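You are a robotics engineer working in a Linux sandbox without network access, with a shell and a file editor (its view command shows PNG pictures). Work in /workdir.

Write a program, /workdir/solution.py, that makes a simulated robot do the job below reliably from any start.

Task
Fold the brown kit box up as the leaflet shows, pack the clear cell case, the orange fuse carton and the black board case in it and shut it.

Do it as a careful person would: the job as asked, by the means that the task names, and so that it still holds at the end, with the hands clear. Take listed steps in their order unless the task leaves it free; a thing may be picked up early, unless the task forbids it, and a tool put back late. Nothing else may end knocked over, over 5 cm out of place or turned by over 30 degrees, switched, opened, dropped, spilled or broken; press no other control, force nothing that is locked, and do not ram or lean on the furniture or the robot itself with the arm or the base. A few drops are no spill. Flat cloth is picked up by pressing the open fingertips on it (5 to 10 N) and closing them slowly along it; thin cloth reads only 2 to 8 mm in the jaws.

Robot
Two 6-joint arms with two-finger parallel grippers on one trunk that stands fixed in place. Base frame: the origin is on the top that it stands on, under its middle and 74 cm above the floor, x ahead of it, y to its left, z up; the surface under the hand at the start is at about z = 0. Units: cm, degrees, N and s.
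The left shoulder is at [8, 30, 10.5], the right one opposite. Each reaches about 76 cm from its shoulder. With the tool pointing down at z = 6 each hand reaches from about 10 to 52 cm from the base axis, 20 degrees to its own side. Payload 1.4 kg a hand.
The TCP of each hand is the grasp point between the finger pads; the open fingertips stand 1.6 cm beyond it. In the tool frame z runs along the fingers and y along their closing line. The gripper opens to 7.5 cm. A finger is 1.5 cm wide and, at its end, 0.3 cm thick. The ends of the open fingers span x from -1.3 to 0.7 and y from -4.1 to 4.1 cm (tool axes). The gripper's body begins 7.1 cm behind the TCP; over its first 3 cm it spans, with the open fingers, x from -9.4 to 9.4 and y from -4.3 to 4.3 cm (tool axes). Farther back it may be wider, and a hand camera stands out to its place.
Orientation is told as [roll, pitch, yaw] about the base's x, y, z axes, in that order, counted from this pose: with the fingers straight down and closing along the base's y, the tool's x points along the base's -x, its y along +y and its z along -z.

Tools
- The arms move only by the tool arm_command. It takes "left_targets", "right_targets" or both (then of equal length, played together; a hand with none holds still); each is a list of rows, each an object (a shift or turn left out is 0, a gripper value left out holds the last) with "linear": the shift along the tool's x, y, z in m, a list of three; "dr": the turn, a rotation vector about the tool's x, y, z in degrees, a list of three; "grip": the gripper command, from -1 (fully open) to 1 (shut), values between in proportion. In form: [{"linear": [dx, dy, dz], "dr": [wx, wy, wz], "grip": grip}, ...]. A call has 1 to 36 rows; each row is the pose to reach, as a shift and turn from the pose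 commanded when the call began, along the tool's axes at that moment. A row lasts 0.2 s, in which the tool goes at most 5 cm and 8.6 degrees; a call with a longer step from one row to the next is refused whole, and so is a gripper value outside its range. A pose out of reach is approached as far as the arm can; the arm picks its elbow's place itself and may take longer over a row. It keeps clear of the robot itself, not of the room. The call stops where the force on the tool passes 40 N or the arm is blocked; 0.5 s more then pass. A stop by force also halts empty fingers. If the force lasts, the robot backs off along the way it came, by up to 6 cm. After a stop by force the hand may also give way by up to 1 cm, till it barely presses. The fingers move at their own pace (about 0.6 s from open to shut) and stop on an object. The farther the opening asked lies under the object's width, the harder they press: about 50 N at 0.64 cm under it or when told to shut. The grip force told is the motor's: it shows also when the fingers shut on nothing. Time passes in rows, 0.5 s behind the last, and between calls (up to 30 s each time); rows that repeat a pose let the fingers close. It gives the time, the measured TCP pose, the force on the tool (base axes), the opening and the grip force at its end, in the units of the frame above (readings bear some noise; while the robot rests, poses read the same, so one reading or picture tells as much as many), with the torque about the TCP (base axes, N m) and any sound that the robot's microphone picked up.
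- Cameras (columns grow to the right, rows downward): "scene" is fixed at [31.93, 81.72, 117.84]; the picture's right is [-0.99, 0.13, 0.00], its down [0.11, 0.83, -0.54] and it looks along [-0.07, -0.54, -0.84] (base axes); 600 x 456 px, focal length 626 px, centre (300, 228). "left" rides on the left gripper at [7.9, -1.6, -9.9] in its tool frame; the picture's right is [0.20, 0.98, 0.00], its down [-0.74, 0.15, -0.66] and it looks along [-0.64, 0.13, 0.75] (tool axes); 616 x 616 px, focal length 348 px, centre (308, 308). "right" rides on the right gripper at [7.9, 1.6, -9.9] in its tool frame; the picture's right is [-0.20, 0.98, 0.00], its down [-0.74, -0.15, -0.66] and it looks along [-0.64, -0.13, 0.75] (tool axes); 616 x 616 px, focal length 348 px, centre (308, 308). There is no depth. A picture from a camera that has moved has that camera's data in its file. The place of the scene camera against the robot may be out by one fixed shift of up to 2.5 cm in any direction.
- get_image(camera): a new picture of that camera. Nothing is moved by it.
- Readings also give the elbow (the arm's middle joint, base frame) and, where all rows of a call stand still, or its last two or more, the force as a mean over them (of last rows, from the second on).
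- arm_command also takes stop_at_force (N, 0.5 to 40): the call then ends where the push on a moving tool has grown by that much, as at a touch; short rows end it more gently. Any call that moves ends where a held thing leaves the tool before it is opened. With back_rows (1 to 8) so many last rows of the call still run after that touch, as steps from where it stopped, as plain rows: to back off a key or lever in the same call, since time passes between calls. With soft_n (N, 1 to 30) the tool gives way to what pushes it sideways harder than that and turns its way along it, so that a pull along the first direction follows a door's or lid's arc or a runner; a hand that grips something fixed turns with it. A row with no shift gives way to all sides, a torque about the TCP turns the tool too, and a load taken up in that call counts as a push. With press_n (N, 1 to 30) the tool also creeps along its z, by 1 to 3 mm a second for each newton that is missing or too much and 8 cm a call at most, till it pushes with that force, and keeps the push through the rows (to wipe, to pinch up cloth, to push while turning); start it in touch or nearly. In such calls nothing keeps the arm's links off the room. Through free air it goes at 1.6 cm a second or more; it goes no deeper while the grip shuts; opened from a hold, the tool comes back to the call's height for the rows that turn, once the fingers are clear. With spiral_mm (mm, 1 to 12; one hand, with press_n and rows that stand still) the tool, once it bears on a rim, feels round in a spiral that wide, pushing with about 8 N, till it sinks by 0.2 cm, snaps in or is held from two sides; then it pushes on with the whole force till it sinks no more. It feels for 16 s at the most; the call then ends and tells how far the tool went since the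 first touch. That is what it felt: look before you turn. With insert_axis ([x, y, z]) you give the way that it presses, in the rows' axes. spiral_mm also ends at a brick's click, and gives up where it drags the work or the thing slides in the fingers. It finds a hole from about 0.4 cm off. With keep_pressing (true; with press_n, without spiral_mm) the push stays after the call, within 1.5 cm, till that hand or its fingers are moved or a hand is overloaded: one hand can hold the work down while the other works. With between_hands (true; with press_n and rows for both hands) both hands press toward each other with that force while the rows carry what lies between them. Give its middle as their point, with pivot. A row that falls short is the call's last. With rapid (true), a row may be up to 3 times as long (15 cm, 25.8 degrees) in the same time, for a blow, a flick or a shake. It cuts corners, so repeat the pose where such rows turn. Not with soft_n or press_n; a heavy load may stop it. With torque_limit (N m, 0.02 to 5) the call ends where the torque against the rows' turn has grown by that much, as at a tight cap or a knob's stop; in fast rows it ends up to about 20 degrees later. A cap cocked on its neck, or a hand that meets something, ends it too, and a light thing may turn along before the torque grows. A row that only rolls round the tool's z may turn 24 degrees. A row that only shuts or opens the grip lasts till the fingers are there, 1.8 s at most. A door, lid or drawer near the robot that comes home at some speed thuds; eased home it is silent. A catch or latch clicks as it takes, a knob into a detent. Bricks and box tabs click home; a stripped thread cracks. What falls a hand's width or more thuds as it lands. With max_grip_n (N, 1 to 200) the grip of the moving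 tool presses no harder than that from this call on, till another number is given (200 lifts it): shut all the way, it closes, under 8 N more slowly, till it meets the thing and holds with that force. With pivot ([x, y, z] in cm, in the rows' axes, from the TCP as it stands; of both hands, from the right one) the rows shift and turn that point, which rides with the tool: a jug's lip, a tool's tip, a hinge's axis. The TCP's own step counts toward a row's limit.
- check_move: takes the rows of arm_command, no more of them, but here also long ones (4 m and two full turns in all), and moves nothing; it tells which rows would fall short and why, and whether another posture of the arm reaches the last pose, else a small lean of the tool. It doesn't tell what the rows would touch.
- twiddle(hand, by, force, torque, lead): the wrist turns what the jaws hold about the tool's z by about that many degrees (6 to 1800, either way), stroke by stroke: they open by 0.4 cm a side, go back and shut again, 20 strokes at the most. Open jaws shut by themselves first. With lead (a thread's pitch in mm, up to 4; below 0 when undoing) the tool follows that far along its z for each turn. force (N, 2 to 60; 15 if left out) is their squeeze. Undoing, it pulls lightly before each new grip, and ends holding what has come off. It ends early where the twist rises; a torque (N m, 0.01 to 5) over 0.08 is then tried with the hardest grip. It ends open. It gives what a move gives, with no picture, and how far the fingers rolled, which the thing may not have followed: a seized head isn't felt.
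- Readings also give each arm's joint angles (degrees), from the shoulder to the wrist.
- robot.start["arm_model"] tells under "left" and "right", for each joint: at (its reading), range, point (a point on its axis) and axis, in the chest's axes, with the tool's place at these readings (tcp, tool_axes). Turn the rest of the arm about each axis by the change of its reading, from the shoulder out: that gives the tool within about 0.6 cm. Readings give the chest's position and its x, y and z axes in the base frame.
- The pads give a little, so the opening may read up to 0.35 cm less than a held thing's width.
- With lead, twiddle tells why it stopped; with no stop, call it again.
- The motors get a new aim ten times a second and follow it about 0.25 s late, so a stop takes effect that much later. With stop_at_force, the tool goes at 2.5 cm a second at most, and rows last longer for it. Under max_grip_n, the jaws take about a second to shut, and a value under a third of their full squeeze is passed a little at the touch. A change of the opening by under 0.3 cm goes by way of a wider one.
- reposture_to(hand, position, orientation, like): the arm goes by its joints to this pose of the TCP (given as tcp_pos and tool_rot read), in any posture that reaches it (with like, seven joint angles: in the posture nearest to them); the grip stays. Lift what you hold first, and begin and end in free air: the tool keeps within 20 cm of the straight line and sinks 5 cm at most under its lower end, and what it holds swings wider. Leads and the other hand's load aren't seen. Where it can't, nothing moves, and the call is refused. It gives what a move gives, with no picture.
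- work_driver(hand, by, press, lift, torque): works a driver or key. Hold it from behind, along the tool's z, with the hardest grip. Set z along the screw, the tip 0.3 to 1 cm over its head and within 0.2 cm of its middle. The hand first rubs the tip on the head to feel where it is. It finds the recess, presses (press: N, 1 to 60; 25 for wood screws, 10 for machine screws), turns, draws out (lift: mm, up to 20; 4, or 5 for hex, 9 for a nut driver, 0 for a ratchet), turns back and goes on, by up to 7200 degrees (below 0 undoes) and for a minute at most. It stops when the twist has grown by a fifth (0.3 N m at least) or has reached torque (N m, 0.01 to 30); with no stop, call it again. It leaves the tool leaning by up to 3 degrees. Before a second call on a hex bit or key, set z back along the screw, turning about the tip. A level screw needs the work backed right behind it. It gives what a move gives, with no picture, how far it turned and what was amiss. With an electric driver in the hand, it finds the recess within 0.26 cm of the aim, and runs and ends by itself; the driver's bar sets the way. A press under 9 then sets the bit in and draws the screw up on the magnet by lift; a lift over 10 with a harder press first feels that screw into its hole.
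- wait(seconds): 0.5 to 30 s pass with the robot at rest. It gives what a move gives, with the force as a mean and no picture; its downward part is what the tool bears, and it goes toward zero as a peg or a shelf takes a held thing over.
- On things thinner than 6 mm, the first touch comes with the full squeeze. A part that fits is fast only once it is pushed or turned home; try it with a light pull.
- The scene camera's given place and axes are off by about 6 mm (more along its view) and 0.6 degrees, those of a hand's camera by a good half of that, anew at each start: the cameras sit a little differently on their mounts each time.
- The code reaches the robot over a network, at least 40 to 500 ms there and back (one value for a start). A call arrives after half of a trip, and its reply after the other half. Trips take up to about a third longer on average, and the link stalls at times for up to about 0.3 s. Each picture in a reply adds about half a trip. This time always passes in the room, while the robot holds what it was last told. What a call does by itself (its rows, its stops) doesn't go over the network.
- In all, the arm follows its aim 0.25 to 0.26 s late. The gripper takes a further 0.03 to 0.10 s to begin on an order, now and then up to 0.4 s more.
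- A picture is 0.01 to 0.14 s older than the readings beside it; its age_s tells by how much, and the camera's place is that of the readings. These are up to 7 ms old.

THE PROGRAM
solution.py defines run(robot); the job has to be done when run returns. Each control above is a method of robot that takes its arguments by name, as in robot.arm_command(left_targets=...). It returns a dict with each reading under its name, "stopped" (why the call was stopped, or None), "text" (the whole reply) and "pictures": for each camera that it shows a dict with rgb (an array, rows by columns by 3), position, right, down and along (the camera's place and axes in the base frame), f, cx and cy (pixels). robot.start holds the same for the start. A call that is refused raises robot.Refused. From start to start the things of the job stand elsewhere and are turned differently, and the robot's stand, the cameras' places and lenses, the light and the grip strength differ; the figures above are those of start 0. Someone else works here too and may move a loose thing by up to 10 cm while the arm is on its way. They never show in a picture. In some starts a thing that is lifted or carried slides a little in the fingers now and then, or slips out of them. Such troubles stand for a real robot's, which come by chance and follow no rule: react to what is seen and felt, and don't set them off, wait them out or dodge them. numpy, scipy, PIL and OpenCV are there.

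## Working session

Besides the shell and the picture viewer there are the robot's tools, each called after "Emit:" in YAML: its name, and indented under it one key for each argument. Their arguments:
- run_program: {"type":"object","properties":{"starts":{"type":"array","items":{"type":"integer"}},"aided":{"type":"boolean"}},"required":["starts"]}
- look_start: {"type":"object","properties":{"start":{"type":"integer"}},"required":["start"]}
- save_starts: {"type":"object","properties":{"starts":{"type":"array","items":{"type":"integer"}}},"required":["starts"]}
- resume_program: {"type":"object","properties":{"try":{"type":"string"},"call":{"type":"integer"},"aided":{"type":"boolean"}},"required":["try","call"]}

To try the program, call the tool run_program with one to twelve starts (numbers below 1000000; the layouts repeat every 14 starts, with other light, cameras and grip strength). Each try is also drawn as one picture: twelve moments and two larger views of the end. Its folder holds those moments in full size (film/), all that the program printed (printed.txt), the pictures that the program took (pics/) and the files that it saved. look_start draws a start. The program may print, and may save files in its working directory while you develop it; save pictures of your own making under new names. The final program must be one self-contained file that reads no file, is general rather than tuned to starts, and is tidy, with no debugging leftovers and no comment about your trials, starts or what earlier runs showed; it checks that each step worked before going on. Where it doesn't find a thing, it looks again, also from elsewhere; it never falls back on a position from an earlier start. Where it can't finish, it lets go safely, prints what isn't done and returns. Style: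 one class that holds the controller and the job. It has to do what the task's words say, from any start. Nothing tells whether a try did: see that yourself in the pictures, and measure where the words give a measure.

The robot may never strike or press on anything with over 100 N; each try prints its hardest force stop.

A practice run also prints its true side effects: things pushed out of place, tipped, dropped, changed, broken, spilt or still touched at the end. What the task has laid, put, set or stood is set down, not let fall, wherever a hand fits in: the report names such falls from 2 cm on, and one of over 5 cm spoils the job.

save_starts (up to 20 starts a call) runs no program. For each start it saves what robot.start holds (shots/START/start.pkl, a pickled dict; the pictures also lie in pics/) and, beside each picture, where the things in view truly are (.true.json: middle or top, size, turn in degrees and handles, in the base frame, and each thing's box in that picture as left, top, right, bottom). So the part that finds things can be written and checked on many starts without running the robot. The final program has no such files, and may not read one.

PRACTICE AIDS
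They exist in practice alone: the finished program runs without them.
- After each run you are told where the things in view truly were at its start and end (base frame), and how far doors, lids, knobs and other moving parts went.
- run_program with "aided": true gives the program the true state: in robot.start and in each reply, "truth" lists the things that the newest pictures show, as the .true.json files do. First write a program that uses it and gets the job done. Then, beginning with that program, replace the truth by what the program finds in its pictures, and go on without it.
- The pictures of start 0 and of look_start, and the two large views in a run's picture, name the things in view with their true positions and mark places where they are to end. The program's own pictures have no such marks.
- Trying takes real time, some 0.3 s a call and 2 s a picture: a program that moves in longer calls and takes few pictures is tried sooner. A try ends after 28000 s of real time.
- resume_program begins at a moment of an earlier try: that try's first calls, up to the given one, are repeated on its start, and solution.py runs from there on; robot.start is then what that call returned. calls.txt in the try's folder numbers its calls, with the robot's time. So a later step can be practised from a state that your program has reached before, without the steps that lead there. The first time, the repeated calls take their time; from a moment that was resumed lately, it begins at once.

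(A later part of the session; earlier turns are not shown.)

```bash
cd /workdir; cat src/00_head.py src/05_box.py
```

```text
"""Folds the kit box, packs the three things and shuts the lid.

Lengths are in cm, angles in degrees, forces in N. The box frame has its origin in the middle of the
box's floor, X toward the lid and Y to the left of that.
"""
import re
from collections import namedtuple
from contextlib import suppress
from itertools import product

import cv2
import numpy as np
from scipy import ndimage
from scipy.spatial.transform import Rotation

X, Y, Z = np.eye(3)
HANDS = ('left', 'right')
SIDE = {'left': 1, 'right': -1}
OTHER = {'left': 'right', 'right': 'left'}

# ---------------------------------------------------------------- the arms
JOINTS = [0, 1, 3, 4, 5, 6]
LIMITS = np.array([[-148, -88, 2, -88, 2, -118], [173, 118, 175, 88, 178, 118]], float)
STIFFNESS = np.array([80, 80, 80, 10, 10, 10.])          # N m per radian
FRICTION = np.array([.25, .65, .4, .55, .5, .45])         # degrees that a moving joint trails its aim
SWING = np.array([1, 1, 1, .6, .6, .4])                   # how much a degree of each joint moves the hand
DOWN = np.diag([-1., 1, -1])
TIP = np.array([0, 0, 1.6])
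OPEN = 7.5
SLACK = .3                                                # play between the motors' readings and loaded fingertips
HOVER = 3.2 * Z
PARKED = np.array([0, -42, 95, 78, 90, 0.])

# Balls round the links: link number, place in the link's axes, radius.
BALLS = np.array([
    [0, 0, 0, -2, 4.5], [1, 0, 0, 0, 4.5], [1, 0, 0, 7, 3.5], [1, 0, 0, 13, 3.5], [1, 0, 0, 20, 3.8],
    [2, 0, 0, 0, 5], [2, 5, 0, 5, 4.4], [2, 11, 0, 6, 3.3], [2, 17, 0, 6, 3.3], [3, 0, 0, 0, 3.8],
    [3, 5.5, 0, -7.4, 4.6], [4, 0, 0, 0, 3.6], [5, -4.4, 0, -13, 3.6],
    [5, -1.8, 2.2, -8.4, 2.7], [5, -1.8, -2.2, -8.4, 2.7], [5, -6.8, 2.2, -8.4, 2.7], [5, -6.8, -2.2, -8.4, 2.7],
    [5, 3.8, -.9, -11.5, 1.3], [5, 8.4, -1.6, -10.4, 2.3],
    [5, -1.6, 1, -4.5, 2.3], [5, -1.6, -1, -4.5, 2.3], [5, -6, 1, -5, 2.1], [5, -6, -1, -5, 2.1],
    [5, -1.2, .3, -1.4, 1.7], [5, -1.2, -.3, -1.4, 1.7], [5, 0, .1, .8, .8], [5, 0, -.1, .8, .8]])
FEET = np.array([(6, 30 * s + y, 2.6) for s in (1, -1) for y in (-7.3, -3.6, 3.6, 7.3)])      # balls round the arms' base plates
WRIST, CAMERA, FINGERS = 9, 17, 19                        # first ball of each group

# One point of a hand's way: fingertips' middle, tool axes, opening, force to exert, and which finger exerts it.
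Way = namedtuple('Way', 'tip axes width force finger', defaults=(0., np.zeros(3), 0))


def vec(*values):
    return np.array(values, float)


def unit(v):
    return v / np.linalg.norm(v, axis=-1, keepdims=True)


def cos(degrees):
    return np.cos(np.radians(degrees))


def sin(degrees):
    return np.sin(np.radians(degrees))


def wrap(degrees):
    return (degrees + 180) % 360 - 180


def heading(degrees):
    return vec(cos(degrees), sin(degrees), 0)


def apply(R, v):
    return (R @ np.asarray(v, float)[..., None])[..., 0]


def inverse(R):
    return np.swapaxes(R, -1, -2)


def about(axis, degrees):
    """Turn about a unit axis; degrees may be an array."""
    K = np.cross(np.eye(3), axis)
    a = np.radians(np.asarray(degrees, float))[..., None, None]
    return np.eye(3) + np.sin(a) * K + (1 - np.cos(a)) * (K @ K)


def spin(rotation_vector):
    angle = np.linalg.norm(rotation_vector)
    return about(np.asarray(rotation_vector) / angle, angle) if angle > 1e-12 else np.eye(3)


def spin_of(R):
    return Rotation.from_matrix(R).as_rotvec(degrees=True)


def tool_axes(along, closing):
    """Axes of a tool whose fingers point along one line and close as nearly as may be along another."""
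    z = unit(along)
    y = unit(closing - z * (closing @ z))
    return np.array([np.cross(y, z), y, z]).T


def links(hand, q):
    """Origins and axes of the six links for joint angles q; the last is the TCP with the tool's axes."""
    side, q = SIDE[hand], np.asarray(q, float)
    R = [about(Z, -side * q[..., 0])]
    for axis, angle in ((Y, q[..., 1]), (Y, q[..., 2] - 90), (Y, q[..., 3] - 90), (X, side * (q[..., 4] - 90))):
        R.append(R[-1] @ about(axis, angle))
    R.append(R[-1] @ about(Z, side * q[..., 5]) @ DOWN)
    p = [vec(6, 30 * side, 6.4) + 0 * R[0][..., 0]]
    for k, step in ((0, (2, 0, 4.1)), (1, (0, 0, 26.4)), (2, (24.5, 0, 6)), (3, (0, 0, -7.4)), (5, (4.4, 0, 16.6))):
        p.append(p[-1] + R[k] @ vec(*step))
    return np.stack(p, -2), np.stack(R, -3)


def joint_angles(hand, tcp, axes):
    """Joint angles for a pose of the TCP, and the cm by which it lies inside the arm's reach."""
    side = SIDE[hand]
    wrist = tcp - axes @ vec(4.4, 0, 16.6) - vec(6, 30 * side, 10.5)
    azimuth = np.degrees(np.arctan2(wrist[..., 1], wrist[..., 0]))
    M = about(Z, -azimuth) @ axes @ DOWN
    pitch = np.degrees(np.arctan2(M[..., 0, 2], M[..., 2, 2]))
    sway = -np.degrees(np.arcsin(np.clip(M[..., 1, 2], -1, 1)))
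    roll = np.degrees(np.arctan2(M[..., 1, 0], M[..., 1, 1]))
    out = np.hypot(wrist[..., 0], wrist[..., 1]) - 2 + 7.4 * sin(pitch)
    up = wrist[..., 2] + 7.4 * cos(pitch)
    upper, fore = 26.4, np.hypot(24.5, 6)
    bend = np.arccos(np.clip((out ** 2 + up ** 2 - upper ** 2 - fore ** 2) / (2 * upper * fore), -1, 1))
    shoulder = np.degrees(np.arctan2(out, up) - np.arctan2(fore * np.sin(bend), upper + fore * np.cos(bend)))
    elbow = np.degrees(bend + np.arctan2(6, 24.5))
    nod = wrap(pitch + 180 - shoulder - elbow)
    q = np.stack([-side * azimuth, shoulder, elbow, nod, 90 + side * sway, side * roll], -1)
    return q, upper + fore - np.hypot(out, up)


def within_limits(q):
    """Degrees between joint angles and the nearest limit."""
    return np.minimum(q - LIMITS[0], LIMITS[1] - q).min(-1)


def joint_lines(hand, p, R):
    """A point and the direction of each joint's axis."""
    side = SIDE[hand]
    axes = [-side * R[..., 0, :, 2], R[..., 1, :, 1], R[..., 2, :, 1], R[..., 3, :, 1], side * R[..., 4, :, 0], side * R[..., 4, :, 2]]
    return p[..., [0, 1, 2, 3, 4, 4], :], np.stack(axes, -2)


def joint_torques(hand, p, R, point, force):
    """Torques (N m) of a force at a point of the tool about the six joints."""
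    pivots, axes = joint_lines(hand, p, R)
    return np.sum(axes * np.cross(point[..., None, :] - pivots, np.asarray(force, float)[..., None, :]), -1) / 100


def weight_torques(hand, q):
    """Torques (N m) of the links' weights about the six joints."""
    p, R = links(hand, q)
    pivots, axes = joint_lines(hand, p, R)
    gripper = p[..., 5:, :] + R[..., 5:, :, :] @ vec(-4.4, 0, -9.5)
    middles = np.concatenate([(p[..., 1:5, :] + p[..., [2, 3, 4, 4], :]) / 2, gripper], -2)
    borne = np.triu(np.ones((6, 5)), -1) * vec(1.2, 1, .45, .4, .7)
    moments = borne @ middles - borne.sum(1)[:, None] * pivots
    return .0981 * (axes[..., 1] * moments[..., 0] - axes[..., 0] * moments[..., 1])


def balls(hand, q, width):
    """Middles of the balls that stand for an arm."""
    p, R = links(hand, q)
    link = BALLS[:, 0].astype(int)
    local = np.broadcast_to(BALLS[:, 1:4], np.shape(q)[:-1] + (len(BALLS), 3)).copy()
    local[..., CAMERA:FINGERS, 1] *= SIDE[hand]
    local[..., FINGERS:, 1] += np.sign(BALLS[FINGERS:, 2]) * np.asarray(width, float)[..., None] / 2
    return p[..., link, :] + apply(R[..., link, :, :], local)


def gaps(a, radii_a, b, radii_b):
    """Least gap between two sets of balls."""
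    squares = (a ** 2).sum(-1)[..., None] + (b ** 2).sum(-1)[..., None, :] - 2 * a @ inverse(b)
    return (np.sqrt(np.maximum(squares, 0)) - radii_a[:, None] - radii_b).min((-1, -2))


def block(middle, yaw, size, slope=0.):
    """Planes of an upright block standing on the table; its -Y face may lean back by slope."""
    R = about(Z, yaw)
    normals = np.array([R @ X, -R @ X, R @ Y, R @ (-Y * cos(slope) + Z * sin(slope)), Z])
    foot = vec(middle[0], middle[1], 0)
    points = foot + np.array([R @ X * size[0], -R @ X * size[0], R @ Y * size[1], -R @ Y * size[1], 2 * Z * size[2]]) / 2
    return normals, np.sum(normals * points, 1)


# ---------------------------------------------------------------- the box
CARD = .3
Panel = namedtuple('Panel', 'parent hinge outward outline')


def both_halves(half):
    return half + [(x, -y) for x, y in half[::-1]]


def cut_panels():
    """The blank as it lies flat: each panel with its parent, a point of its crease, the way it runs on, its outline."""
    panels = {'floor': (None, (0, 0), X, both_halves([(6.4, 9.15), (-6.4, 9.15)])),
              'front': ('floor', (-6.4, 0), -X, both_halves([(-6.4, 9.15), (-10.33, 9.15)])),
              'rim': ('front', (-10.33, 0), -X, both_halves([(-10.33, 8.87), (-11.02, 8.86)])),
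              'inner': ('rim', (-11.02, 0), -X, both_halves([(-11.02, 8.86), (-14.57, 8.59), (-14.58, 6.9), (-14.87, 6.7),
                                                             (-14.87, 3.5), (-14.58, 3.3)])),
              'back': ('floor', (6.4, 0), X, both_halves([(10.3, 8.95), (6.4, 8.95)])),
              'lid': ('back', (10.3, 0), X, both_halves([(22.13, 8.7), (10.3, 8.7)])),
              'flap': ('lid', (22.13, 0), X, both_halves([(25.15, 7.04), (22.13, 8.17)]))}
    for name, s in SIDE.items():
        def flip(points):
            return [(x, y * s) for x, y in points[::s]]
        side = name + ' side'
        panels[side] = ('floor', (0, 9.15 * s), Y * s, flip([(6.05, 9.15), (6.05, 13.03), (-6.05, 13.03), (-6.05, 9.15)]))
        panels[name + ' front ear'] = (side, (-6.05, 11 * s), -X, flip(
            [(-6.05, 9.45), (-6.05, 12.83), (-8.96, 12.83), (-11, 11.82), (-11, 9.45)]))
        panels[name + ' back ear'] = (side, (6.05, 11 * s), X, flip(
            [(10.8, 9.45), (10.8, 11.81), (8.76, 12.82), (6.05, 12.82), (6.05, 9.45)]))
        panels[name + ' wing'] = ('lid', (17.3, 8.7 * s), Y * s, flip(
            [(21.44, 8.7), (20.27, 11.76), (14.37, 11.76), (12.78, 10.96), (11.44, 9.92), (10.84, 8.7)]))
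    return {name: Panel(parent, vec(*hinge, CARD / 2), outward, np.array([(x, y, CARD / 2) for x, y in outline]))
            for name, (parent, hinge, outward, outline) in panels.items()}


PANELS = cut_panels()


def frame_of(pose):
    """Axes and origin of something that lies on the table at (x, y, yaw)."""
    return about(Z, pose[2]), vec(pose[0], pose[1], 0)


def distance(a, b):
    """How far two poses lie apart; four degrees count as a cm."""
    return np.linalg.norm((a - b)[..., :2], axis=-1) + np.abs(wrap((a - b)[..., 2])) / 4


def panel_frames(pose, folds):
    """For each panel, the turn and shift that take it from the flat blank to its place."""
    frames = {'floor': frame_of(pose)}
    for name, panel in PANELS.items():
        if panel.parent:
            R, t = frames[panel.parent]
            fold = about(np.cross(panel.outward, Z), folds.get(name, 0.))
            frames[name] = R @ fold, t + R @ (panel.hinge - fold @ panel.hinge)
    return frames


def spread(outline, step):
    """Points along a flat outline and over its inside."""
    points = [a + (b - a) * k for a, b in zip(outline, np.roll(outline, -1, 0))
              for k in np.arange(0, 1, 1 / np.ceil(np.linalg.norm(b - a) / step))]
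    low, high = outline.min(0), outline.max(0)
    contour = outline[:, :2].astype(np.float32)
    points += [vec(x, y, low[2]) for x in np.arange(low[0] + step, high[0], step)
               for y in np.arange(low[1] + step, high[1], step) if cv2.pointPolygonTest(contour, (x, y), True) > step / 3]
    return np.array(points)


PANEL_POINTS = {name: spread(panel.outline, 1.8) for name, panel in PANELS.items()}


def box_points(pose, folds, without=()):
    return np.vstack([PANEL_POINTS[name] @ R.T + t for name, (R, t) in panel_frames(pose, folds).items()
                      if name not in without])


def placed(ways, pose):
    """Ways given in the box frame, in the robot's frame."""
    R, t = frame_of(pose)
    return [w._replace(tip=R @ w.tip + t, axes=R @ w.axes, force=R @ w.force) for w in ways]


def stacked(ways):
    """The fields of a list of ways as arrays."""
    return Way(*(np.array(field, float) for field in zip(*ways)))


def chosen(rows, index):
    """Some rows of arrays that belong together."""
    return type(rows)(*(field[index] for field in rows))


def between(start, ways, step, turn=6., newtons=3.):
    """The ways with as many points between them as keep each row within a step, a turn and a change of force."""
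    rows = []
    for end in ways:
        rotation = spin_of(inverse(start.axes) @ end.axes)
        count = max(np.linalg.norm(end.tip - start.tip) / step, np.linalg.norm(rotation) / turn,
                    np.linalg.norm(end.force - start.force) / newtons, abs(end.width - start.width) / 1.5)
        count = max(1, int(np.ceil(count - 1e-6)))
        for k in np.arange(1, count + 1) / count:
            rows.append(Way(start.tip + (end.tip - start.tip) * k, start.axes @ spin(rotation * k),
                            start.width + (end.width - start.width) * k,
                            start.force + (end.force - start.force) * k, end.finger))
        start = end
    return rows


def pad(point, push, finger, tilt=4., width=OPEN, force=np.zeros(3), lean=0.):
    """The pose that has the end of one finger's inner face at a point, facing the way of the push."""
    across = push * cos(tilt) + Z * sin(tilt)
    axes = about(across, lean) @ tool_axes(push * sin(tilt) - Z * cos(tilt), -finger * across)
    return Way(point + across * width / 2, axes, width, force, finger)


def leaning(azimuth, lean, roll):
    """Axes of a tool whose wrist stands off toward an azimuth, rolled about its fingers."""
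    return about(Z, azimuth) @ about(Y, lean) @ about(Z, roll) @ DOWN


def arc(hinge, push, angle, radius):
    """A point of a panel that has been raised by an angle from lying flat against the push."""
    return hinge + (Z * sin(angle) - push * cos(angle)) * radius


def normal(push, angle):
    """The way in which such a panel moves on."""
    return push * sin(angle) + Z * cos(angle)


def prise_ways(hinge, push, length, squeeze, finger):
    """Raises a flat panel a little, by the friction of a finger that is pushed hard against its edge."""
    def at(angle, beyond=0., height=-.15, force=0 * Z):
        return pad(arc(hinge, push, angle, length + beyond) + height * Z, push, finger, 7, 4.5, force)

    def lifting(a):
        return at(a, 0, -.12, (1.2 + min(4.5, .3 * a)) * normal(push, a) - arc(0, push, a, squeeze))

    return {'down': [at(0, 1.4, 3), at(0, 1.1, .5), at(0, .9, force=-6 * Z)],
            'bite': [at(0, force=squeeze * push - 6 * Z)],
            'lift': [at(0, force=squeeze * push)] + [lifting(a) for a in (5, 10, 15, 20, 25)],
            'let go': [at(25), at(25, 1.4)]}


def crease_ways(hinge, push, length, angle, finger):
    """Sweeps a panel that stands a little off the table over to an angle, and follows it back to its rest."""
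    def at(a, force=0 * Z, clear=0.):
        point = arc(hinge, push, a, length - 1) - .15 * normal(push, a)
        if a < 88:
            point = arc(hinge, push, a, length) - Z - .15 * push
        return pad(np.maximum(point - clear * push, vec(-99, -99, .15)), push, finger, 10, 4.5, force)

    sweep = [at(45, 9 * push + Z)]
    sweep += [at(a, 4.5 * normal(push, a) + 1.5 * push) for a in np.arange(60, angle - 10, 15)]
    sweep += [at(angle, 8 * normal(push, angle))] * 3
    back = [at(a, clear=.4) for a in (*np.arange(angle - 20, 85, -20), 70)]
    return {'sweep': sweep, 'back': back + [back[-1]._replace(tip=back[-1].tip + 5 * Z)]}


def finger_end(depth):
    """Corners of the shut fingers' last cm, from the tip, in the tool's axes."""
    return np.array([(x, s * (.25 + .17 * d), -d) for d in (0, depth) for x in (.7, -.4 - .9 * d) for s in (1, -1)])


def ear_ways(side, end, lean, leaning_to, heel):
    """Leads an ear round its upright crease with the shut fingertips, then sets the side upright again.

    Directions are told as the ear's angle at which its outer face looks that way; heel is a first and a last one.
    Gives None unless the very tips touch the ear at first: a touch higher up would push the side over instead.
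    """
    def outside(a):
        return side * Y * cos(a) + end * X * sin(a)

    def axes_at(a):
        return about(np.cross(Z, outside(leaning_to)), lean) @ tool_axes(-Z, np.cross(Z, outside(np.interp(a, (0, 150), heel))))

    def reach(a, depth):
        return (-finger_end(depth) @ axes_at(a).T @ outside(a)).max()

    def at(a, clear=0., newtons=0., above=0.):
        height = np.interp(a, (0, 70), (.9, 2.2))
        tip = vec(6.05 * end, 9.45 * side, height + above) + 3.4 * outside(a + 90)
        return Way(tip + (.15 + clear + reach(a, 3.3 - height)) * outside(a), axes_at(a), 0., -newtons * outside(a))

    def beside(clear, height, newtons=0.):
        return Way(vec(4 * end, (9.3 + reach(0, 1) + clear) * side, height), axes_at(0), 0., -newtons * side * Y)

    if any((-finger_end(1)[4:] @ axes_at(a).T @ outside(a)).max() > reach(a, 0) - .06 for a in (-10, 10, 30)):
        return None
    return {'down': [at(-40, 1, above=4), at(-40, 1)],
            'sweep': [at(a, newtons=1.2) for a in (-25, -5, 15, 35, 55, 75, 95, 115, 135, 148)],
            'back': [at(a, .3) for a in (125, 100, 75)] + [at(75, .3, above=3)],
            'square': [beside(1.3, 5.2), beside(1.3, 2.8), beside(-.15, 2.8, 1.5), beside(1, 2.8), beside(1, 5.2)]}


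def side_grip(side, x, closing, lean):
    """The jaws round a standing side."""
    return Way(vec(x, 9.4 * side, 1.3), about(Y, lean) @ tool_axes(-Z, closing * Y), 3.5)


def tipped(end, angle):
    """Turn and shift that tip the box over the crease of its front (-1) or back (1) wall."""
    R, hinge = about(Y, end * angle), vec(6.4 * end, 0, .15)
    return R, hinge - R @ hinge


def chain_ways(hinge, push, reach, finger, angles):
    """Raises a row of panels whose end is a little off the table through some angles."""
    def at(a):
        overlap, tilt = np.interp(a, (14, 32, 50, 70), (1.6, 2, 2.2, 2.1)), np.interp(a, (50, 70, 90), (20, 12, 0))
        tip = arc(hinge, push, a, reach) - overlap * Z if a < 70 else arc(hinge, push, a, reach - overlap)
        return pad(tip - .15 * push, push, finger, tilt, 4.5, 26 / reach * unit(push + normal(push, a)))

    return {'under': [pad(arc(hinge, push, 0, reach + 1) + h * Z, push, finger, 20, 4.5) for h in (3.5, .15)],
            'raise': [at(a) for a in angles]}


def roll_ways(y, finger):
    """Starts the rim's first crease, rolls the inner wall over the ears and pushes its foot home."""
    upright, foot = pad(0, X, finger, 0).axes, vec(-6.4, y, .15)

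    def pinching(front, newtons=0., width=0.):
        return Way(arc(foot, X, front, 3.93) + .25 * Z, upright, width, -newtons * normal(X, front))

    def pressing(x, z, force=0 * Z, tilt=0., width=4.):
        return pad(vec(x, y, z), -X, -finger, tilt, width, force)

    def clinching(tilt, newtons):
        return pressing(-5.5, 1.15, -newtons * Z, tilt, 1.1 + .03 * tilt)._replace(width=0.)

    def rolling(front, rim, inner, newtons, slant=0., tilt=0.):
        angle = front + rim + inner
        x, _, z = arc(foot, X, front, 3.93) + arc(0, X, front + rim, .69) + arc(0, X, angle, 2.9) - .15 * normal(X, angle)
        return pressing(x - .25 * (angle < 180), z, newtons * normal(X, angle + slant), tilt)

    return {'pinch': [pinching(90, width=2.)] + [pinching(90)] * 2,
            'bend': [pinching(a, n) for a, n in ((70, 0), (50, 3), (28, 6), (8, 6))],
            'leave': [pinching(45), pinching(45, width=4.), pressing(-7, 8.3)],
            'behind': [pressing(-14, 8.3), pressing(-14, 4.2)],
            'roll': [rolling(20, 42, 0, 0), rolling(38, 44, 0, 1), rolling(55, 46, 0, 2), rolling(72, 48, 0, 3),
                     rolling(86, 52, 3, 3.5), rolling(90, 64, 8, 5)],
            'tuck': [rolling(90, 74, 16, 7.5, 10), rolling(90, 78, 35, 8.5, 10, 3), rolling(90, 80, 55, 8, 0, 6),
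                     rolling(90, 84, 75, 8, -10, 7)],
            'near': [pressing(-4.6, 1.2, -7 * X, 4, 2.4)] * 2,
            'clinch': [clinching(0, 0)] * 4,
            'latch': [clinching(tilt, 8) for tilt in (0, 7, 12, 17, 22)],
            'off': [pressing(-5, 1.2, tilt=8, width=3.)] * 2 + [pressing(-4.8, 6)]}


def slanted(push, lean, roll, sway=0.):
    """Axes of a tool whose wrist trails a push by lean and stands to one side of it by sway."""
    return about(push, sway) @ leaning(np.degrees(np.arctan2(-push[1], -push[0])), lean, roll)


def touching(point, push, axes, depth, force):
    """The shut fingers, at some depth from their tip, against a point."""
    along = axes[:, 2]
    facing = unit(push - along * (push @ along))
    return Way(point + depth * along - facing * (finger_end(depth)[4:] @ axes.T @ facing).max(), axes, 0., force)


def pushing(end, push, angle, axes, overlap, force=0 * Z):
    """The shut fingers against the outer face of a raised panel, reaching over its end by overlap."""
    outside = -normal(push, angle)
    depth = overlap if axes[:, 2] @ outside > -.1 else 0.
    return touching(end + .15 * outside - (overlap - depth) * arc(0, push, angle, 1), push, axes, depth, force)


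def ramp_ways(hinge, push, length, angle, newtons, roll, sway):
    """Sets the fingers as a ramp under a wing or flap of the raised lid, and sweeps it over once the lid is flat."""
    def at(a, force=0 * Z, shift=0 * Z):
        axes = slanted(push, np.interp(a, (40, 110), (34 if roll else 28, 18)), roll, sway)
        way = pushing(arc(hinge, push, a, length), push, a, axes, np.interp(a, (45, 85, 130), (1.7, 1.3, .8)), force)
        sunk = max(.3 - (way.tip + finger_end(1) @ axes.T)[:, 2].min(), 0) * (a < 90)
        return way._replace(tip=way.tip + shift + sunk * Z)

    return {'under': [at(38, shift=-2.8 * push + 5 * Z), at(38, shift=-2.8 * push), at(38)],
            'sweep': [at(a, newtons * normal(push, max(a, 78))) for a in (*range(45, angle - 8, 15), angle, angle, angle)],
            'back': [at(a, shift=-.4 * push) for a in (*range(angle - 20, 85, -20), 75)] + [at(75, shift=5 * Z - push)]}


def lid_end(y, angle):
    """A point of the flap's crease; the lid turns first about the back wall's foot and then about its top."""
    return arc(vec(6.4, y, .15), -X, min(angle, 90), 3.9) + arc(0, -X, angle, 11.83)


def back_ways(y, roll, sway):
    """Raises the back wall by the lid's end."""
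    def at(a, newtons=0., shift=0 * Z):
        way = pushing(lid_end(y, a), -X, a, slanted(-X, np.interp(a, (20, 90), (20, 12)), roll, sway), 1.8, newtons * normal(-X, a))
        return way._replace(tip=way.tip + shift)

    return {'under': [at(10, shift=1.8 * X + 7 * Z), at(10, shift=1.8 * X)],
            'raise': [at(10, 1)] + [at(a, 2) for a in (22, 35, 50, 65, 80, 92, 100)],
            'back': [at(a, shift=.5 * X) for a in (90, 75, 60, 45)] + [at(42, shift=2 * X + 5 * Z)]}


def shut_ways(y, finger, sway, start, angle):
    """Draws the lid over from an angle with one finger, folds the flap under with the other and presses the lid home."""
    def at(a, lean, forward=0., down=0., shift=0 * Z, width=6.8):
        point = lid_end(y, a) - np.interp(a, (50, 130), (1.8, 2.2)) * arc(0, -X, max(a, 90 + lean), 1) - .2 * normal(-X, a)
        return pad(point + shift, -X, finger, -lean, width, -forward * X - down * Z, sway)

    draw = [(47, start), (62, start + 3, 1, -.5), (75, start + 8, 1.5), (90, start + 10, 2, 1),
            (104, start + 10, 2, 2.5), (116, start + 10, 1.5, 3), (131, start / 2 + 6, .5, 3.5)]
    draw = [row for row in draw if row[0] > angle - 8]
    above = np.interp(angle, (47, 90), (5, 3))
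    return {'behind': [at(angle - 5, draw[0][1], shift=2 * X + above * Z), at(angle - 5, draw[0][1], shift=1.5 * X)],
            'draw': [at(*row) for row in draw],
            'swing': [at(143, 4, 0, 4), at(150, -8, 0, 3.5)],
            'cradle': [at(150, -12, 0, 3, width=3.7), at(150, 4, -1, 3, width=3.6)],
            'fold': [at(151, 13, -5, 3.5, width=3.2), at(154, 18, -5, 3.5, width=2.8)],
            'tuck': [at(a, lean, -5, 3.5, width=2.8) for a, lean in ((160, 20), (165, 22), (170, 24))],
            'press': [at(171, 20, 0, 4, width=3.6), at(172, 5, 0, 4, width=4.4), at(176, -6, 0, 6, width=4.4),
                      at(181, -10, 0, 8, width=4.4)]}


def stoppers(y):
    """Ways (stacked) in which the shut fingertips can stand against the back wall."""
    return stacked([touching(vec(6.55, y, 2.2), -X, leaning(azimuth, lean, roll), 0., -5 * X)
                    for azimuth, lean in ((0, 18), (0, 30), (40, 22), (-40, 22), (40, 35), (-40, 35), (60, 38), (-60, 38))
                    for roll in range(0, 360, 30)])


def holds(points, newtons, pull=0 * Z, height=CARD):
    """Ways (stacked) in which the shut fingertips can press on some points of the card."""
    axes = leaning(*np.array(list(product(range(0, 360, 30), (12, 25, 38), range(0, 360, 45)))).T)
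    tips = np.repeat([(point[0], point[1], height) for point in points], len(axes), 0)
    return Way(tips, np.tile(axes, (len(points), 1, 1)), 0 * tips[:, 0], 0 * tips + pull - newtons * Z, 0 * tips[:, 0])


def eased(way, shift=0 * Z):
    """A way without its force, shifted."""
    return way._replace(tip=way.tip + shift, force=0 * Z)


# Ways to hold the box (stacked), the standing card to keep clear of, and the stages that the hold lasts for.
Hold = namedtuple('Hold', 'ways card stages', defaults=(None,))
# A way to do a step: the working hand, its ways stage by stage, and the other hand's holds.
Option = namedtuple('Option', 'hand stages holds')
# An option with the room that it leaves and with one way for each hold.
Plan = namedtuple('Plan', 'room hand stages holds')
NO_PLAN = Plan(-1., None, None, None)


# Poses of the box near which both arms have room for a step, when the table is free on the robot's left.
STATIONS = {'left side': [(21, 19, 135)], 'right side': [(18, 14, 150)],
            'right back ear': [(22, 16, 135)], 'right front ear': [(17, 12, 140)],
            'left front ear': [(19, 16, 135), (29, 26, 100)], 'left back ear': [(24, 20, 150), (29, 26, 60)],
            'front crease': [(20, 5, 75)], 'front': [(20, 5, 75)], 'back crease': [(20, 5, 75), (17, 12, 30)],
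            'left wing': [(17, 12, 30)], 'right wing': [(23, 30, -50), (23, 22, -110)], 'flap': [(22, 16, -105)],
            'back': [(24, 12, -105)], 'pack': [(19, 11, -60), (19, 4, 15)], 'shut': [(19, 11, -60), (19, 4, 15)]}
BENCH, BENCH_RADIUS = vec(23, 15, 0), 30.                 # the room that the box needs on its way between them
OVERHANG = 6.                                             # how far flat card may stand out over the table's edge


def outcomes(step):
    """The folds that a step should leave, and then others that it may leave."""
    side, kind = step.split()[0], step.split()[-1]
    creases, *angles = {
        'side': ((step, side + ' front ear', side + ' back ear'), (89, -25, -25), (68, 0, 0), (35, 0, 0), (4, 0, 0)),
        'ear': ((step, side + ' side'), (90, 89), (50, 89), (15, 89), (-25, 89)),
        'crease': ((side,), (12,), (2,)),
        'front': (('front', 'rim', 'inner'), (89, 84, 96), (60, 50, 50), (55, 45, 0), (50, 0, 0), (20, 45, 0), (10, 0, 0)),
        'wing': ((step, 'back'), (97, 12), (72, 12), (45, 12), (10, 12)),
        'flap': ((step, 'back'), (68, 12), (95, 12), (40, 12), (10, 12)),
        'back': (('back',), (47,), (30,), (12,)),
        'shut': (('back', 'lid', 'flap'), (88, 92, 88), (88, 70, 75), (70, 55, 75), (51, 51, 75), (47, 0, 70))}[kind]
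    return [dict(zip(creases, folds)) for folds in angles]


class Trouble(Exception):
    """A step cannot be done."""


# ---------------------------------------------------------------- the things to pack
HIDDEN, OTHER_SORT, TABLE, BROWN, PAPER, GREEN, ORANGE, YELLOW = range(8)
# Length, width and height; its Y in the box; the size of what isn't clear; the sort of its pixels and how well they fill it.
Item = namedtuple('Item', 'size slot seen sort share')
ITEMS = {'clear cell case': Item(vec(7.4, 4.4, 2.3), 5., vec(6.7, 3.6, 2.1), GREEN, .8),
         'orange fuse carton': Item(vec(7.2, 3.2, 2.8), 0., vec(7.2, 3.2, 2.8), ORANGE, .85),
         'black board case': Item(vec(7.7, 4.5, 2.2), -5., vec(7.7, 4.5, 2.2), YELLOW, .55)}


def item_points(name, pose):
    """Points on the top of a thing that lies at (x, y, yaw)."""
    R, t = frame_of(pose)
    return np.array([(x, y, 1) for x in (-.5, -.17, .17, .5) for y in (-.5, 0, .5)]) * ITEMS[name].size @ R.T + t


def glide(corners, pivot, step=1.5, turn=5.):
    """Poses (x, y, yaw) along straight legs, turning about a point that lies on the thing's X axis."""
    corners = np.array([(*(vec(x, y, 0) + pivot * heading(yaw))[:2], yaw) for x, y, yaw in corners])
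    poses = np.vstack([corners[:1]] + [
        np.linspace(a, b, 2 + int(max(np.linalg.norm((b - a)[:2]) / step, abs(b - a)[2] / turn)))[1:]
        for a, b in zip(corners, corners[1:])])
    return poses - pivot * np.c_[cos(poses[:, 2]), sin(poses[:, 2]), 0 * poses[:, 2]]


def round_the_base(hand, start, end):
    """Three poses between two others, on an arc that keeps well off an arm's base."""
    base, k = vec(6, 30 * SIDE[hand], 0), vec(.25, .5, .75)
    x, y, yaw = (np.array([start, end]) - base).T
    radius, azimuth, yaw = (a + (b - a) * k for a, b in (np.hypot(x, y), np.arctan2(y, x), yaw))
    radius = np.maximum(radius, 23)
    return base + np.c_[radius * np.cos(azimuth), radius * np.sin(azimuth), yaw]


def riding(way, poses):
    """A way that is fixed to a thing, at each of the thing's poses."""
    R, ones = about(Z, poses[:, 2]), np.ones(len(poses))
    return Way(R @ way.tip + poses * vec(1, 1, 0), R @ way.axes, way.width * ones, R @ way.force, way.finger * ones)


def pose_held(hand, grip):
    """The pose of a thing, from the pose of the hand and of its grip on the thing."""
    R = hand.axes @ grip.axes.T
    yaw = np.degrees(np.arctan2(R[1, 0] - R[0, 1], R[0, 0] + R[1, 1]))
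    return vec(*(hand.tip - about(Z, yaw) @ grip.tip)[:2], yaw)
```

```bash
cd /workdir; cat src/07_state.py src/10_motion.py
```

```text
# ---------------------------------------------------------------- what the pictures correct
# For each arm: its joints' offsets and sag, its stand's turn and shift, its tool's turn, its camera's turn and shift.
# Then the scene camera's turn and shift, the box's pose, its folds, and the shake of a camera in one picture.
CREASES = list(PANELS)[1:]
SLOTS = {'left': slice(0, 27), 'right': slice(27, 54), 'scene': slice(54, 60), 'pose': slice(60, 63),
         'folds': slice(63, -6), 'shake': slice(-6, None)}
ARM_USUAL = np.r_[np.zeros(6), 0, .03, -.1, .7, .9, 0, 0, -.4, np.zeros(13)]
ARM_UNSURE = np.r_[1, 1, 2, 3, 2, 2, .01, .1, .15, .6, .7, .3, np.repeat([.8, .6, 1, .5, .25], 3)]
USUAL = np.r_[ARM_USUAL, ARM_USUAL, np.zeros(15 + len(CREASES))]
UNSURE = np.r_[ARM_UNSURE, ARM_UNSURE, np.repeat([.6, 1.5], 3), 3, 3, 8, np.full(len(CREASES), .4), np.repeat([.12, .05], 3)]
LOOSE = vec(2, 2, 6)


def lineage(name):
    return [name] + lineage(PANELS[name].parent) if PANELS[name].parent else []


CARRIED = {crease: [name for name in PANELS if crease in lineage(name)] for crease in CREASES}


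def error_rates(hand, q, point):
    """How the tool turns (three rows) and a point of it shifts (three more) with each error of an arm and of a camera there."""
    p, R = links(hand, q)
    (pivots, axes), tool, none = joint_lines(hand, p, R), R[5].T, np.zeros((3, 3))
    turns = np.vstack([axes, axes * weight_torques(hand, q)[:, None], np.eye(3), none, tool, tool, none])
    shifts = np.radians(np.cross(turns, point - np.vstack([pivots] * 2 + [p[0]] * 6 + [p[5]] * 3 + [point] * 6)))
    shifts[15:18], shifts[24:] = np.eye(3), tool
    return np.c_[turns, shifts].T


def fold_slots(creases):
    return [SLOTS['folds'].start + CREASES.index(name) for name in creases]


def loosened(doubt, slots, spread_):
    """A covariance in which some values have become unsure by so much more."""
    doubt, slots = doubt.copy(), np.arange(len(doubt))[slots]
    doubt[slots, slots] += np.square(spread_)
    return doubt


def corrected(doubt, rates, misses, noises):
    """The Kalman filter's change of the state, and the covariance that is left."""
    weighted = rates.T / noises ** 2
    after = np.linalg.solve(np.eye(len(doubt)) + doubt @ weighted @ rates, doubt)
    after = (after + after.T) / 2
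    return after @ weighted @ misses, after


def box_in(state):
    return state[SLOTS['pose']].copy(), dict(zip(CREASES, state[SLOTS['folds']]))


# The outcome of fitting the box to a picture: state, covariance, and how many points of its outline agree and disagree.
Fit = namedtuple('Fit', 'state doubt right wrong')

class BoxPacker:
    """Moves the two arms, looks through the cameras and does the job."""

    def __init__(self, robot):
        self.robot, self.readings, self.clicks = robot, robot.start, 0
        self.random = np.random.default_rng(0)
        self.state, self.doubt = USUAL.copy(), np.diag(UNSURE ** 2)
        self.errors = {camera: self.state[SLOTS[camera]] for camera in (*HANDS, 'scene')}
        self.sent = {hand: self.read_angles(hand) for hand in HANDS}       # the joint aims that the robot has
        self.wanted = dict(self.sent)                                      # the joint angles that they are to bring
        self.aim = {hand: self.here(hand) for hand in HANDS}               # the same as ways
        self.trailing = {hand: np.zeros(6) for hand in HANDS}
        self.unsettled = set(HANDS)
        self.tints, self.last_views, self.views = {}, {}, []
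        self.table = np.full(GROUND.shape[:2], 9.)                         # cm inside the table's edge
        self.blocks, self.items, self.packed = [], {}, []
        self.begun = False                                                 # whether the present step has touched the card
        self.mirror = 1                                                    # -1 where the table is free on the right

    @property
    def pose(self):
        return box_in(self.state)[0]

    @pose.setter
    def pose(self, pose):
        self.state[SLOTS['pose']] = pose

    @property
    def folds(self):
        return box_in(self.state)[1]

    def expect(self, folds, spread_=6.):
        """Takes some creases to stand at about these angles."""
        slots = fold_slots(folds)
        self.state[slots] = list(folds.values())
        self.doubt[slots] = self.doubt[:, slots] = 0
        self.doubt = loosened(self.doubt, slots, spread_)

    def loosen(self, spread_):
        """Takes the box to have been moved a little."""
        raised = fold_slots(name for name, angle in self.folds.items() if abs(angle) > 5)
        self.doubt = loosened(loosened(self.doubt, SLOTS['pose'], spread_), raised, 1.5)

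    # ------------------------------------------------------------ where the hands are
    def read_angles(self, hand):
        """The joint angles, taken from the finer readings of the TCP."""
        axes = Rotation.from_euler('xyz', self.readings[hand + '_tool_rot'], degrees=True).as_matrix() @ DOWN
        return joint_angles(hand, vec(*self.readings[hand + '_tcp_pos']), axes)[0]

    def tool(self, hand, q, errors=None):
        """True place of the TCP and true tool axes at joint readings q."""
        e = self.errors[hand] if errors is None else errors
        p, R = links(hand, q + e[:6] + e[6:12] * weight_torques(hand, q))
        stand, foot = spin(e[12:15]), vec(6, 30 * SIDE[hand], 6.4)
        return (p[..., 5, :] - foot) @ stand.T + foot + e[15:18], stand @ R[..., 5, :, :] @ spin(e[18:21])

    def angles(self, hand, tip, axes):
        """Joint readings at which the fingertips truly have this pose, and how far that is within reach."""
        e = self.errors[hand]
        stand, foot = spin(e[12:15]), vec(6, 30 * SIDE[hand], 6.4)
        q, reach = joint_angles(hand, (tip - axes @ TIP - foot - e[15:18]) @ stand + foot,
                                stand.T @ axes @ spin(-e[18:21]))
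        return q - e[:6] - e[6:12] * weight_torques(hand, q - e[:6]), reach

    def way_at(self, hand, q, width):
        tcp, axes = self.tool(hand, q)
        return Way(tcp + axes @ TIP, axes, width)

    def here(self, hand):
        return self.way_at(hand, self.read_angles(hand), min(self.readings[hand + '_gripper_width'], OPEN))

    def strain(self, hand, q, rows):
        """Degrees by which the soft joints must be led past q to exert the rows' forces."""
        p, R = links(hand, q)
        contact = TIP + (rows.finger * rows.width / 2)[..., None] * Y
        point = p[..., 5, :] + apply(R[..., 5, :, :], contact)
        return np.degrees(joint_torques(hand, p, R, point, rows.force) / STIFFNESS)

    # ------------------------------------------------------------ room to move
    def room(self, hand, q, width, points=None):
        """Least gap of an arm to the table, the trunk, its own base, the fixed things and some points."""
        middle, radius = balls(hand, q, width), BALLS[:, 4]
        body, own = self.body_room(hand, middle), slice(WRIST, -4)
        gap = np.minimum(body, (middle[..., own, 2] - radius[own]).min(-1))
        for normals, offsets in self.blocks:
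            gap = np.minimum(gap, ((middle[..., 4:, :] @ normals.T - offsets).max(-1) - radius[4:]).min(-1))
        if points is not None and len(points):
            gap = np.minimum(gap, gaps(middle[..., WRIST:, :], radius[WRIST:], points, np.zeros(len(points))))
        return gap

    @staticmethod
    def body_room(hand, middle):
        radius, height = BALLS[:, 4], middle[..., 2]
        trunk = np.hypot(middle[..., 0] - .3 + .33 * np.clip(height - 10, 0, 50), middle[..., 1]) - radius
        base = np.minimum(gaps(middle[..., WRIST + 1:, :], radius[WRIST + 1:], middle[..., :5, :], radius[:5]),
                          gaps(middle[..., WRIST + 1:, :], radius[WRIST + 1:], FEET, np.full(len(FEET), 4.3)))
        return np.minimum((trunk - np.interp(height, (4.5, 12.5), (6, 2.5))).min(-1), base - .5)

    def rate(self, hand, rows, points=None):
        """How much room (cm) the rows leave, and the arm's balls at them, both as it stands and as it is led."""
        q, reach = self.angles(hand, rows.tip, rows.axes)
        led = q + self.strain(hand, q, rows)
        true = q + self.errors[hand][:6]
        margin = np.minimum(within_limits(led), within_limits(q)) / 3
        stiff = (np.minimum(q[..., 2], led[..., 2]) - 25) / 3
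        led_balls = balls(hand, led, rows.width)
        ahead = np.linalg.norm(links(hand, led)[0][..., 5, :] - links(hand, q)[0][..., 5, :], axis=-1)
        room = np.min([margin, stiff, reach * 5, 14 - ahead, self.room(hand, true, rows.width, points),
                       self.body_room(hand, led_balls)], 0)
        return room, np.stack([balls(hand, true, rows.width), led_balls])

    def free_room(self, hand, q, width, points):
        """The room that an arm has in free air, also from the other arm."""
        other, true = OTHER[hand], q + self.errors[hand][:6]
        others = balls(other, np.array([self.wanted[other], self.sent[other]]), self.aim[other].width).reshape(-1, 3)
        middle = balls(hand, true, width)
        return np.min([self.room(hand, true, width, points), middle[:, -2:, 2].min(1) - 2,
                       gaps(middle, BALLS[:, 4], others, np.tile(BALLS[:, 4], 2)) - 1], 0)

    def obstacles(self, but=None):
        """Points on the standing parts of the box and on the things to pack."""
        points = [item_points(name, pose) for name, pose in self.items.items() if name != but]
        if but != 'box':
            points.append(box_points(self.pose, self.folds))
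        points = np.vstack([np.zeros((0, 3))] + points)
        return points[points[:, 2] > .8]

    # ------------------------------------------------------------ moving
    def call(self, control, **arguments):
        try:
            self.readings = control(**arguments)
        except self.robot.Refused as refusal:
            raise Trouble(f'a move was refused ({refusal})') from refusal
        self.clicks += self.readings['text'].count('click')

    def pause(self, seconds):
        self.call(self.robot.wait, seconds=seconds)

    def rows_for(self, hand, path):
        """A path of joint angles and openings, with as many points between as the robot's rows need."""
        path = np.vstack([np.r_[self.sent[hand], path[0, 6]], path])
        path[1:, :6] = np.clip(path[1:, :6], LIMITS[0] + .7, LIMITS[1] - .7)
        p, R = links(hand, path[:, :6])
        steps = np.linalg.norm(np.diff(p[:, 5], axis=0), axis=1) / 4.2
        turns = np.linalg.norm(spin_of(inverse(R[:-1, 5]) @ R[1:, 5]), axis=1) / 7.5
        counts = np.ceil(np.maximum(np.maximum(steps, turns), .1)).astype(int)
        at = np.concatenate([k + np.arange(1, n + 1) / n for k, n in enumerate(counts)])
        return np.array([np.interp(at, np.arange(len(path)), column) for column in path.T]).T

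    def targets_for(self, hand, rows):
        p0, R0 = (field[5] for field in links(hand, self.sent[hand]))
        p, R = (field[:, 5] for field in links(hand, rows[:, :6]))
        return [{'linear': shift.tolist(), 'dr': turn.tolist(), 'grip': float(np.clip(1 - 2 * width / OPEN, -1, 1))}
                for shift, turn, width in zip((p - p0) @ R0 / 100, spin_of(R0.T @ R), rows[:, 6])]

    def send(self, paths, **options):
        """Plays paths of joint angles and openings for one or both hands."""
        while paths:
            paths = {hand: self.rows_for(hand, path) for hand, path in paths.items()}
            count = min(max(map(len, paths.values())), 22)
            rows = {hand: path[np.minimum(np.arange(count), len(path) - 1)] for hand, path in paths.items()}
            self.call(self.robot.arm_command, **{hand + '_targets': self.targets_for(hand, rows[hand]) for hand in rows}, **options)
            self.sent.update({hand: rows[hand][-1, :6] for hand in rows})
            stop = self.readings['stopped'] or 'out of reach' in self.readings['text'] and 'a pose was out of reach'
            if stop:
                self.sent.update({hand: self.read_angles(hand) for hand in rows})
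                self.unsettled.update(HANDS)
                if 'left the tool' not in stop:
                    for hand in rows:
                        self.wanted[hand], self.aim[hand] = self.sent[hand], self.here(hand)
                    raise Trouble(stop)
                count = int(re.search(r'row (\d+)', stop)[1]) - 1
            paths = {hand: path[min(count, len(path) - 1):] for hand, path in paths.items() if stop or count < len(path)}

    def lead(self, hand, q):
        """The joint aims that bring the joints to q against their friction."""
        aims = []
        for row in q:
            self.trailing[hand] = np.clip(self.trailing[hand] + (row - self.wanted[hand]) / .15, -1, 1)
            self.wanted[hand] = row
            aims.append(row + self.trailing[hand] * FRICTION)
        return np.array(aims)

    def move(self, ways, step=2., **options):
        """Takes the fingertips of one or both hands along ways in the robot's frame."""
        paths = {}
        for hand, list_ in ways.items():
            rows = between(self.aim[hand], list_, step)
            self.aim[hand], rows = rows[-1], stacked(rows)
            q = self.angles(hand, rows.tip, rows.axes)[0]
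            paths[hand] = np.c_[self.lead(hand, q) + self.strain(hand, q, rows), rows.width]
        self.send(paths, **options)

    def work(self, ways, step=2., **options):
        """The same for ways in the box frame."""
        self.move({hand: placed(list_, self.pose) for hand, list_ in ways.items()}, step, **options)

    def lag(self, hand, push):
        """How many cm the fingertips trail their aim along a push, and how many cm they give to each newton of it."""
        aim, q = self.aim[hand]._replace(force=push), self.wanted[hand]
        give = links(hand, q + self.strain(hand, q, stacked([aim]))[0])[0][5] - links(hand, q)[0][5]
        return (aim.tip - self.here(hand).tip) @ push, give @ push * 1.1

    def follow(self, hand, ways, most, step=1., slack=SLACK, patience=1):
        """Pushes something along ways in the box frame, with as much more or less force as keeps the fingers on them."""
        extra = 0.
        for way in between(self.aim[hand], placed(ways, self.pose), step, newtons=30):
            newtons = np.linalg.norm(way.force)
            push = way.force / max(newtons, 1e-6)
            for _ in range(patience):
                extra = np.clip(extra, -newtons, most - newtons)
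                self.move({hand: [way._replace(force=push * (newtons + extra))]}, .5)
                if not newtons:
                    break
                behind, give = self.lag(hand, push)
                extra += .8 * (behind + slack) / give
                if behind + slack < .35:
                    break

    def rise(self, hand, height):
        """Eases off and takes the fingertips straight up."""
        now = eased(self.aim[hand])
        self.move({hand: [now, eased(now, max(height - now.tip[2], 0) * Z)]})

    def route(self, hand, goal, width):
        """Joint angles that lead to the goal through free air, or None."""
        points, start = self.obstacles(), self.wanted[hand]

        def line(a, b):
            return np.linspace(a, b, int(np.abs((b - a) * SWING).max() / 2.5) + 2)[1:]

        def free_part(q):
            near = np.min([ends[k] - .3 + np.abs((q - end) * SWING).max(1) / 15 for k, end in enumerate((start, goal))], 0)
            return np.argmin(np.r_[self.free_room(hand, q, width, points) > np.minimum(1.5, near), False])

        def grow(tree, toward):
            nearest = min(tree, key=lambda branch: np.abs((branch[-1] - toward) * SWING).sum())
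            q = line(nearest[-1], toward)
            count = free_part(q)
            count = count if count == len(q) else count - 2
            if count > 0:
                tree.append(nearest + [q[count - 1]])
            return count == len(q)

        if within_limits(goal) < 0:
            return None
        ends, trees = self.free_room(hand, np.array([start, goal]), width, points), ([[start]], [[goal]])
        met = grow(trees[0], goal)
        for attempt in range(1500):
            if met:
                break
            first, second = trees[attempt % 2], trees[1 - attempt % 2]
            toward = first[self.random.integers(len(first))][-1] + self.random.normal(size=6) * 12 / SWING - vec(0, 8, 0, 0, 0, 0)
            grow(first, np.clip(toward, LIMITS[0] + vec(5, 35, 25, 5, 20, 3), LIMITS[1] - vec(5, 5, 15, 3, 20, 3)))
            met = grow(second, first[-1][-1])
        if not met:
            return None
        corners, path = trees[0][-1] + trees[1][-1][::-1], [start]
        while len(corners) > 1:
            reach = next((k for k in range(len(corners) - 1, 1, -1)
                          if free_part(line(corners[0], corners[k])) == len(line(corners[0], corners[k]))), 1)
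            path.extend(line(corners[0], corners[reach]))
            corners = corners[reach:]
        return np.array(path[1:])

    def travel(self, hand, way):
        """Takes a hand to a pose in the robot's frame by any free route."""
        goal = self.angles(hand, way.tip, way.axes)[0]
        q = self.route(hand, goal, max(way.width, self.aim[hand].width))
        if q is None:
            raise Trouble(f'the {hand} arm has no free way')
        self.aim[hand], q = eased(way), q[::-2][::-1]
        self.send({hand: np.c_[self.lead(hand, q), np.full(len(q), way.width)]})

    def settle(self, hand):
        """Gives the arm its place anew in so many words, for all other moves only count from the last."""
        q = self.wanted[hand] + np.where(self.wanted[hand] > LIMITS.mean(0), -2, 2)
        p, R = links(hand, q)
        angles = Rotation.from_matrix(R[5] @ DOWN).as_euler('xyz', degrees=True)
        self.call(self.robot.reposture_to, hand=hand, position=p[5].tolist(), orientation=angles.tolist(),
                  like=np.insert(q, 2, 0).tolist())
        self.sent[hand] = self.wanted[hand] = q
        self.aim[hand] = self.way_at(hand, q, self.aim[hand].width)
        self.unsettled.discard(hand)

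    def park(self, hand, needed=None):
        """Folds an arm up over its base, turned away from the places that are needed."""
        def room(q):
            return min(gaps(balls(hand, q, OPEN)[2:], BALLS[2:, 4], needed, np.full(len(needed), 4.)), self.room(hand, q, OPEN), 3)

        q = PARKED if needed is None else max((PARKED + vec(turn, 0, 0, 0, 0, 0) for turn in (0, -30, 30, -60, -90)), key=room)
        if np.abs(self.wanted[hand] - q).max() > 5:
            self.travel(hand, self.way_at(hand, q, self.aim[hand].width))
        if hand in self.unsettled:
            self.settle(hand)

    def park_both(self):
        with suppress(Trouble):
            self.park(HANDS[0])
        for hand in HANDS[::-1]:
            self.park(hand)

    def let_go(self):
        """Has both hands ease off, open where they hold something, and lift clear."""
        for hand in HANDS:
            now, width = eased(self.aim[hand]), self.readings[hand + '_gripper_width']
            if self.readings[hand + '_gripper_force'] > 3 and width > .1:
                now = now._replace(width=min(width + 1.2, OPEN))
            with suppress(Trouble):
                self.move({hand: [now] * 2}, 1.)
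                self.rise(hand, max(7, min(now.tip[2] + 3, 13)))
```

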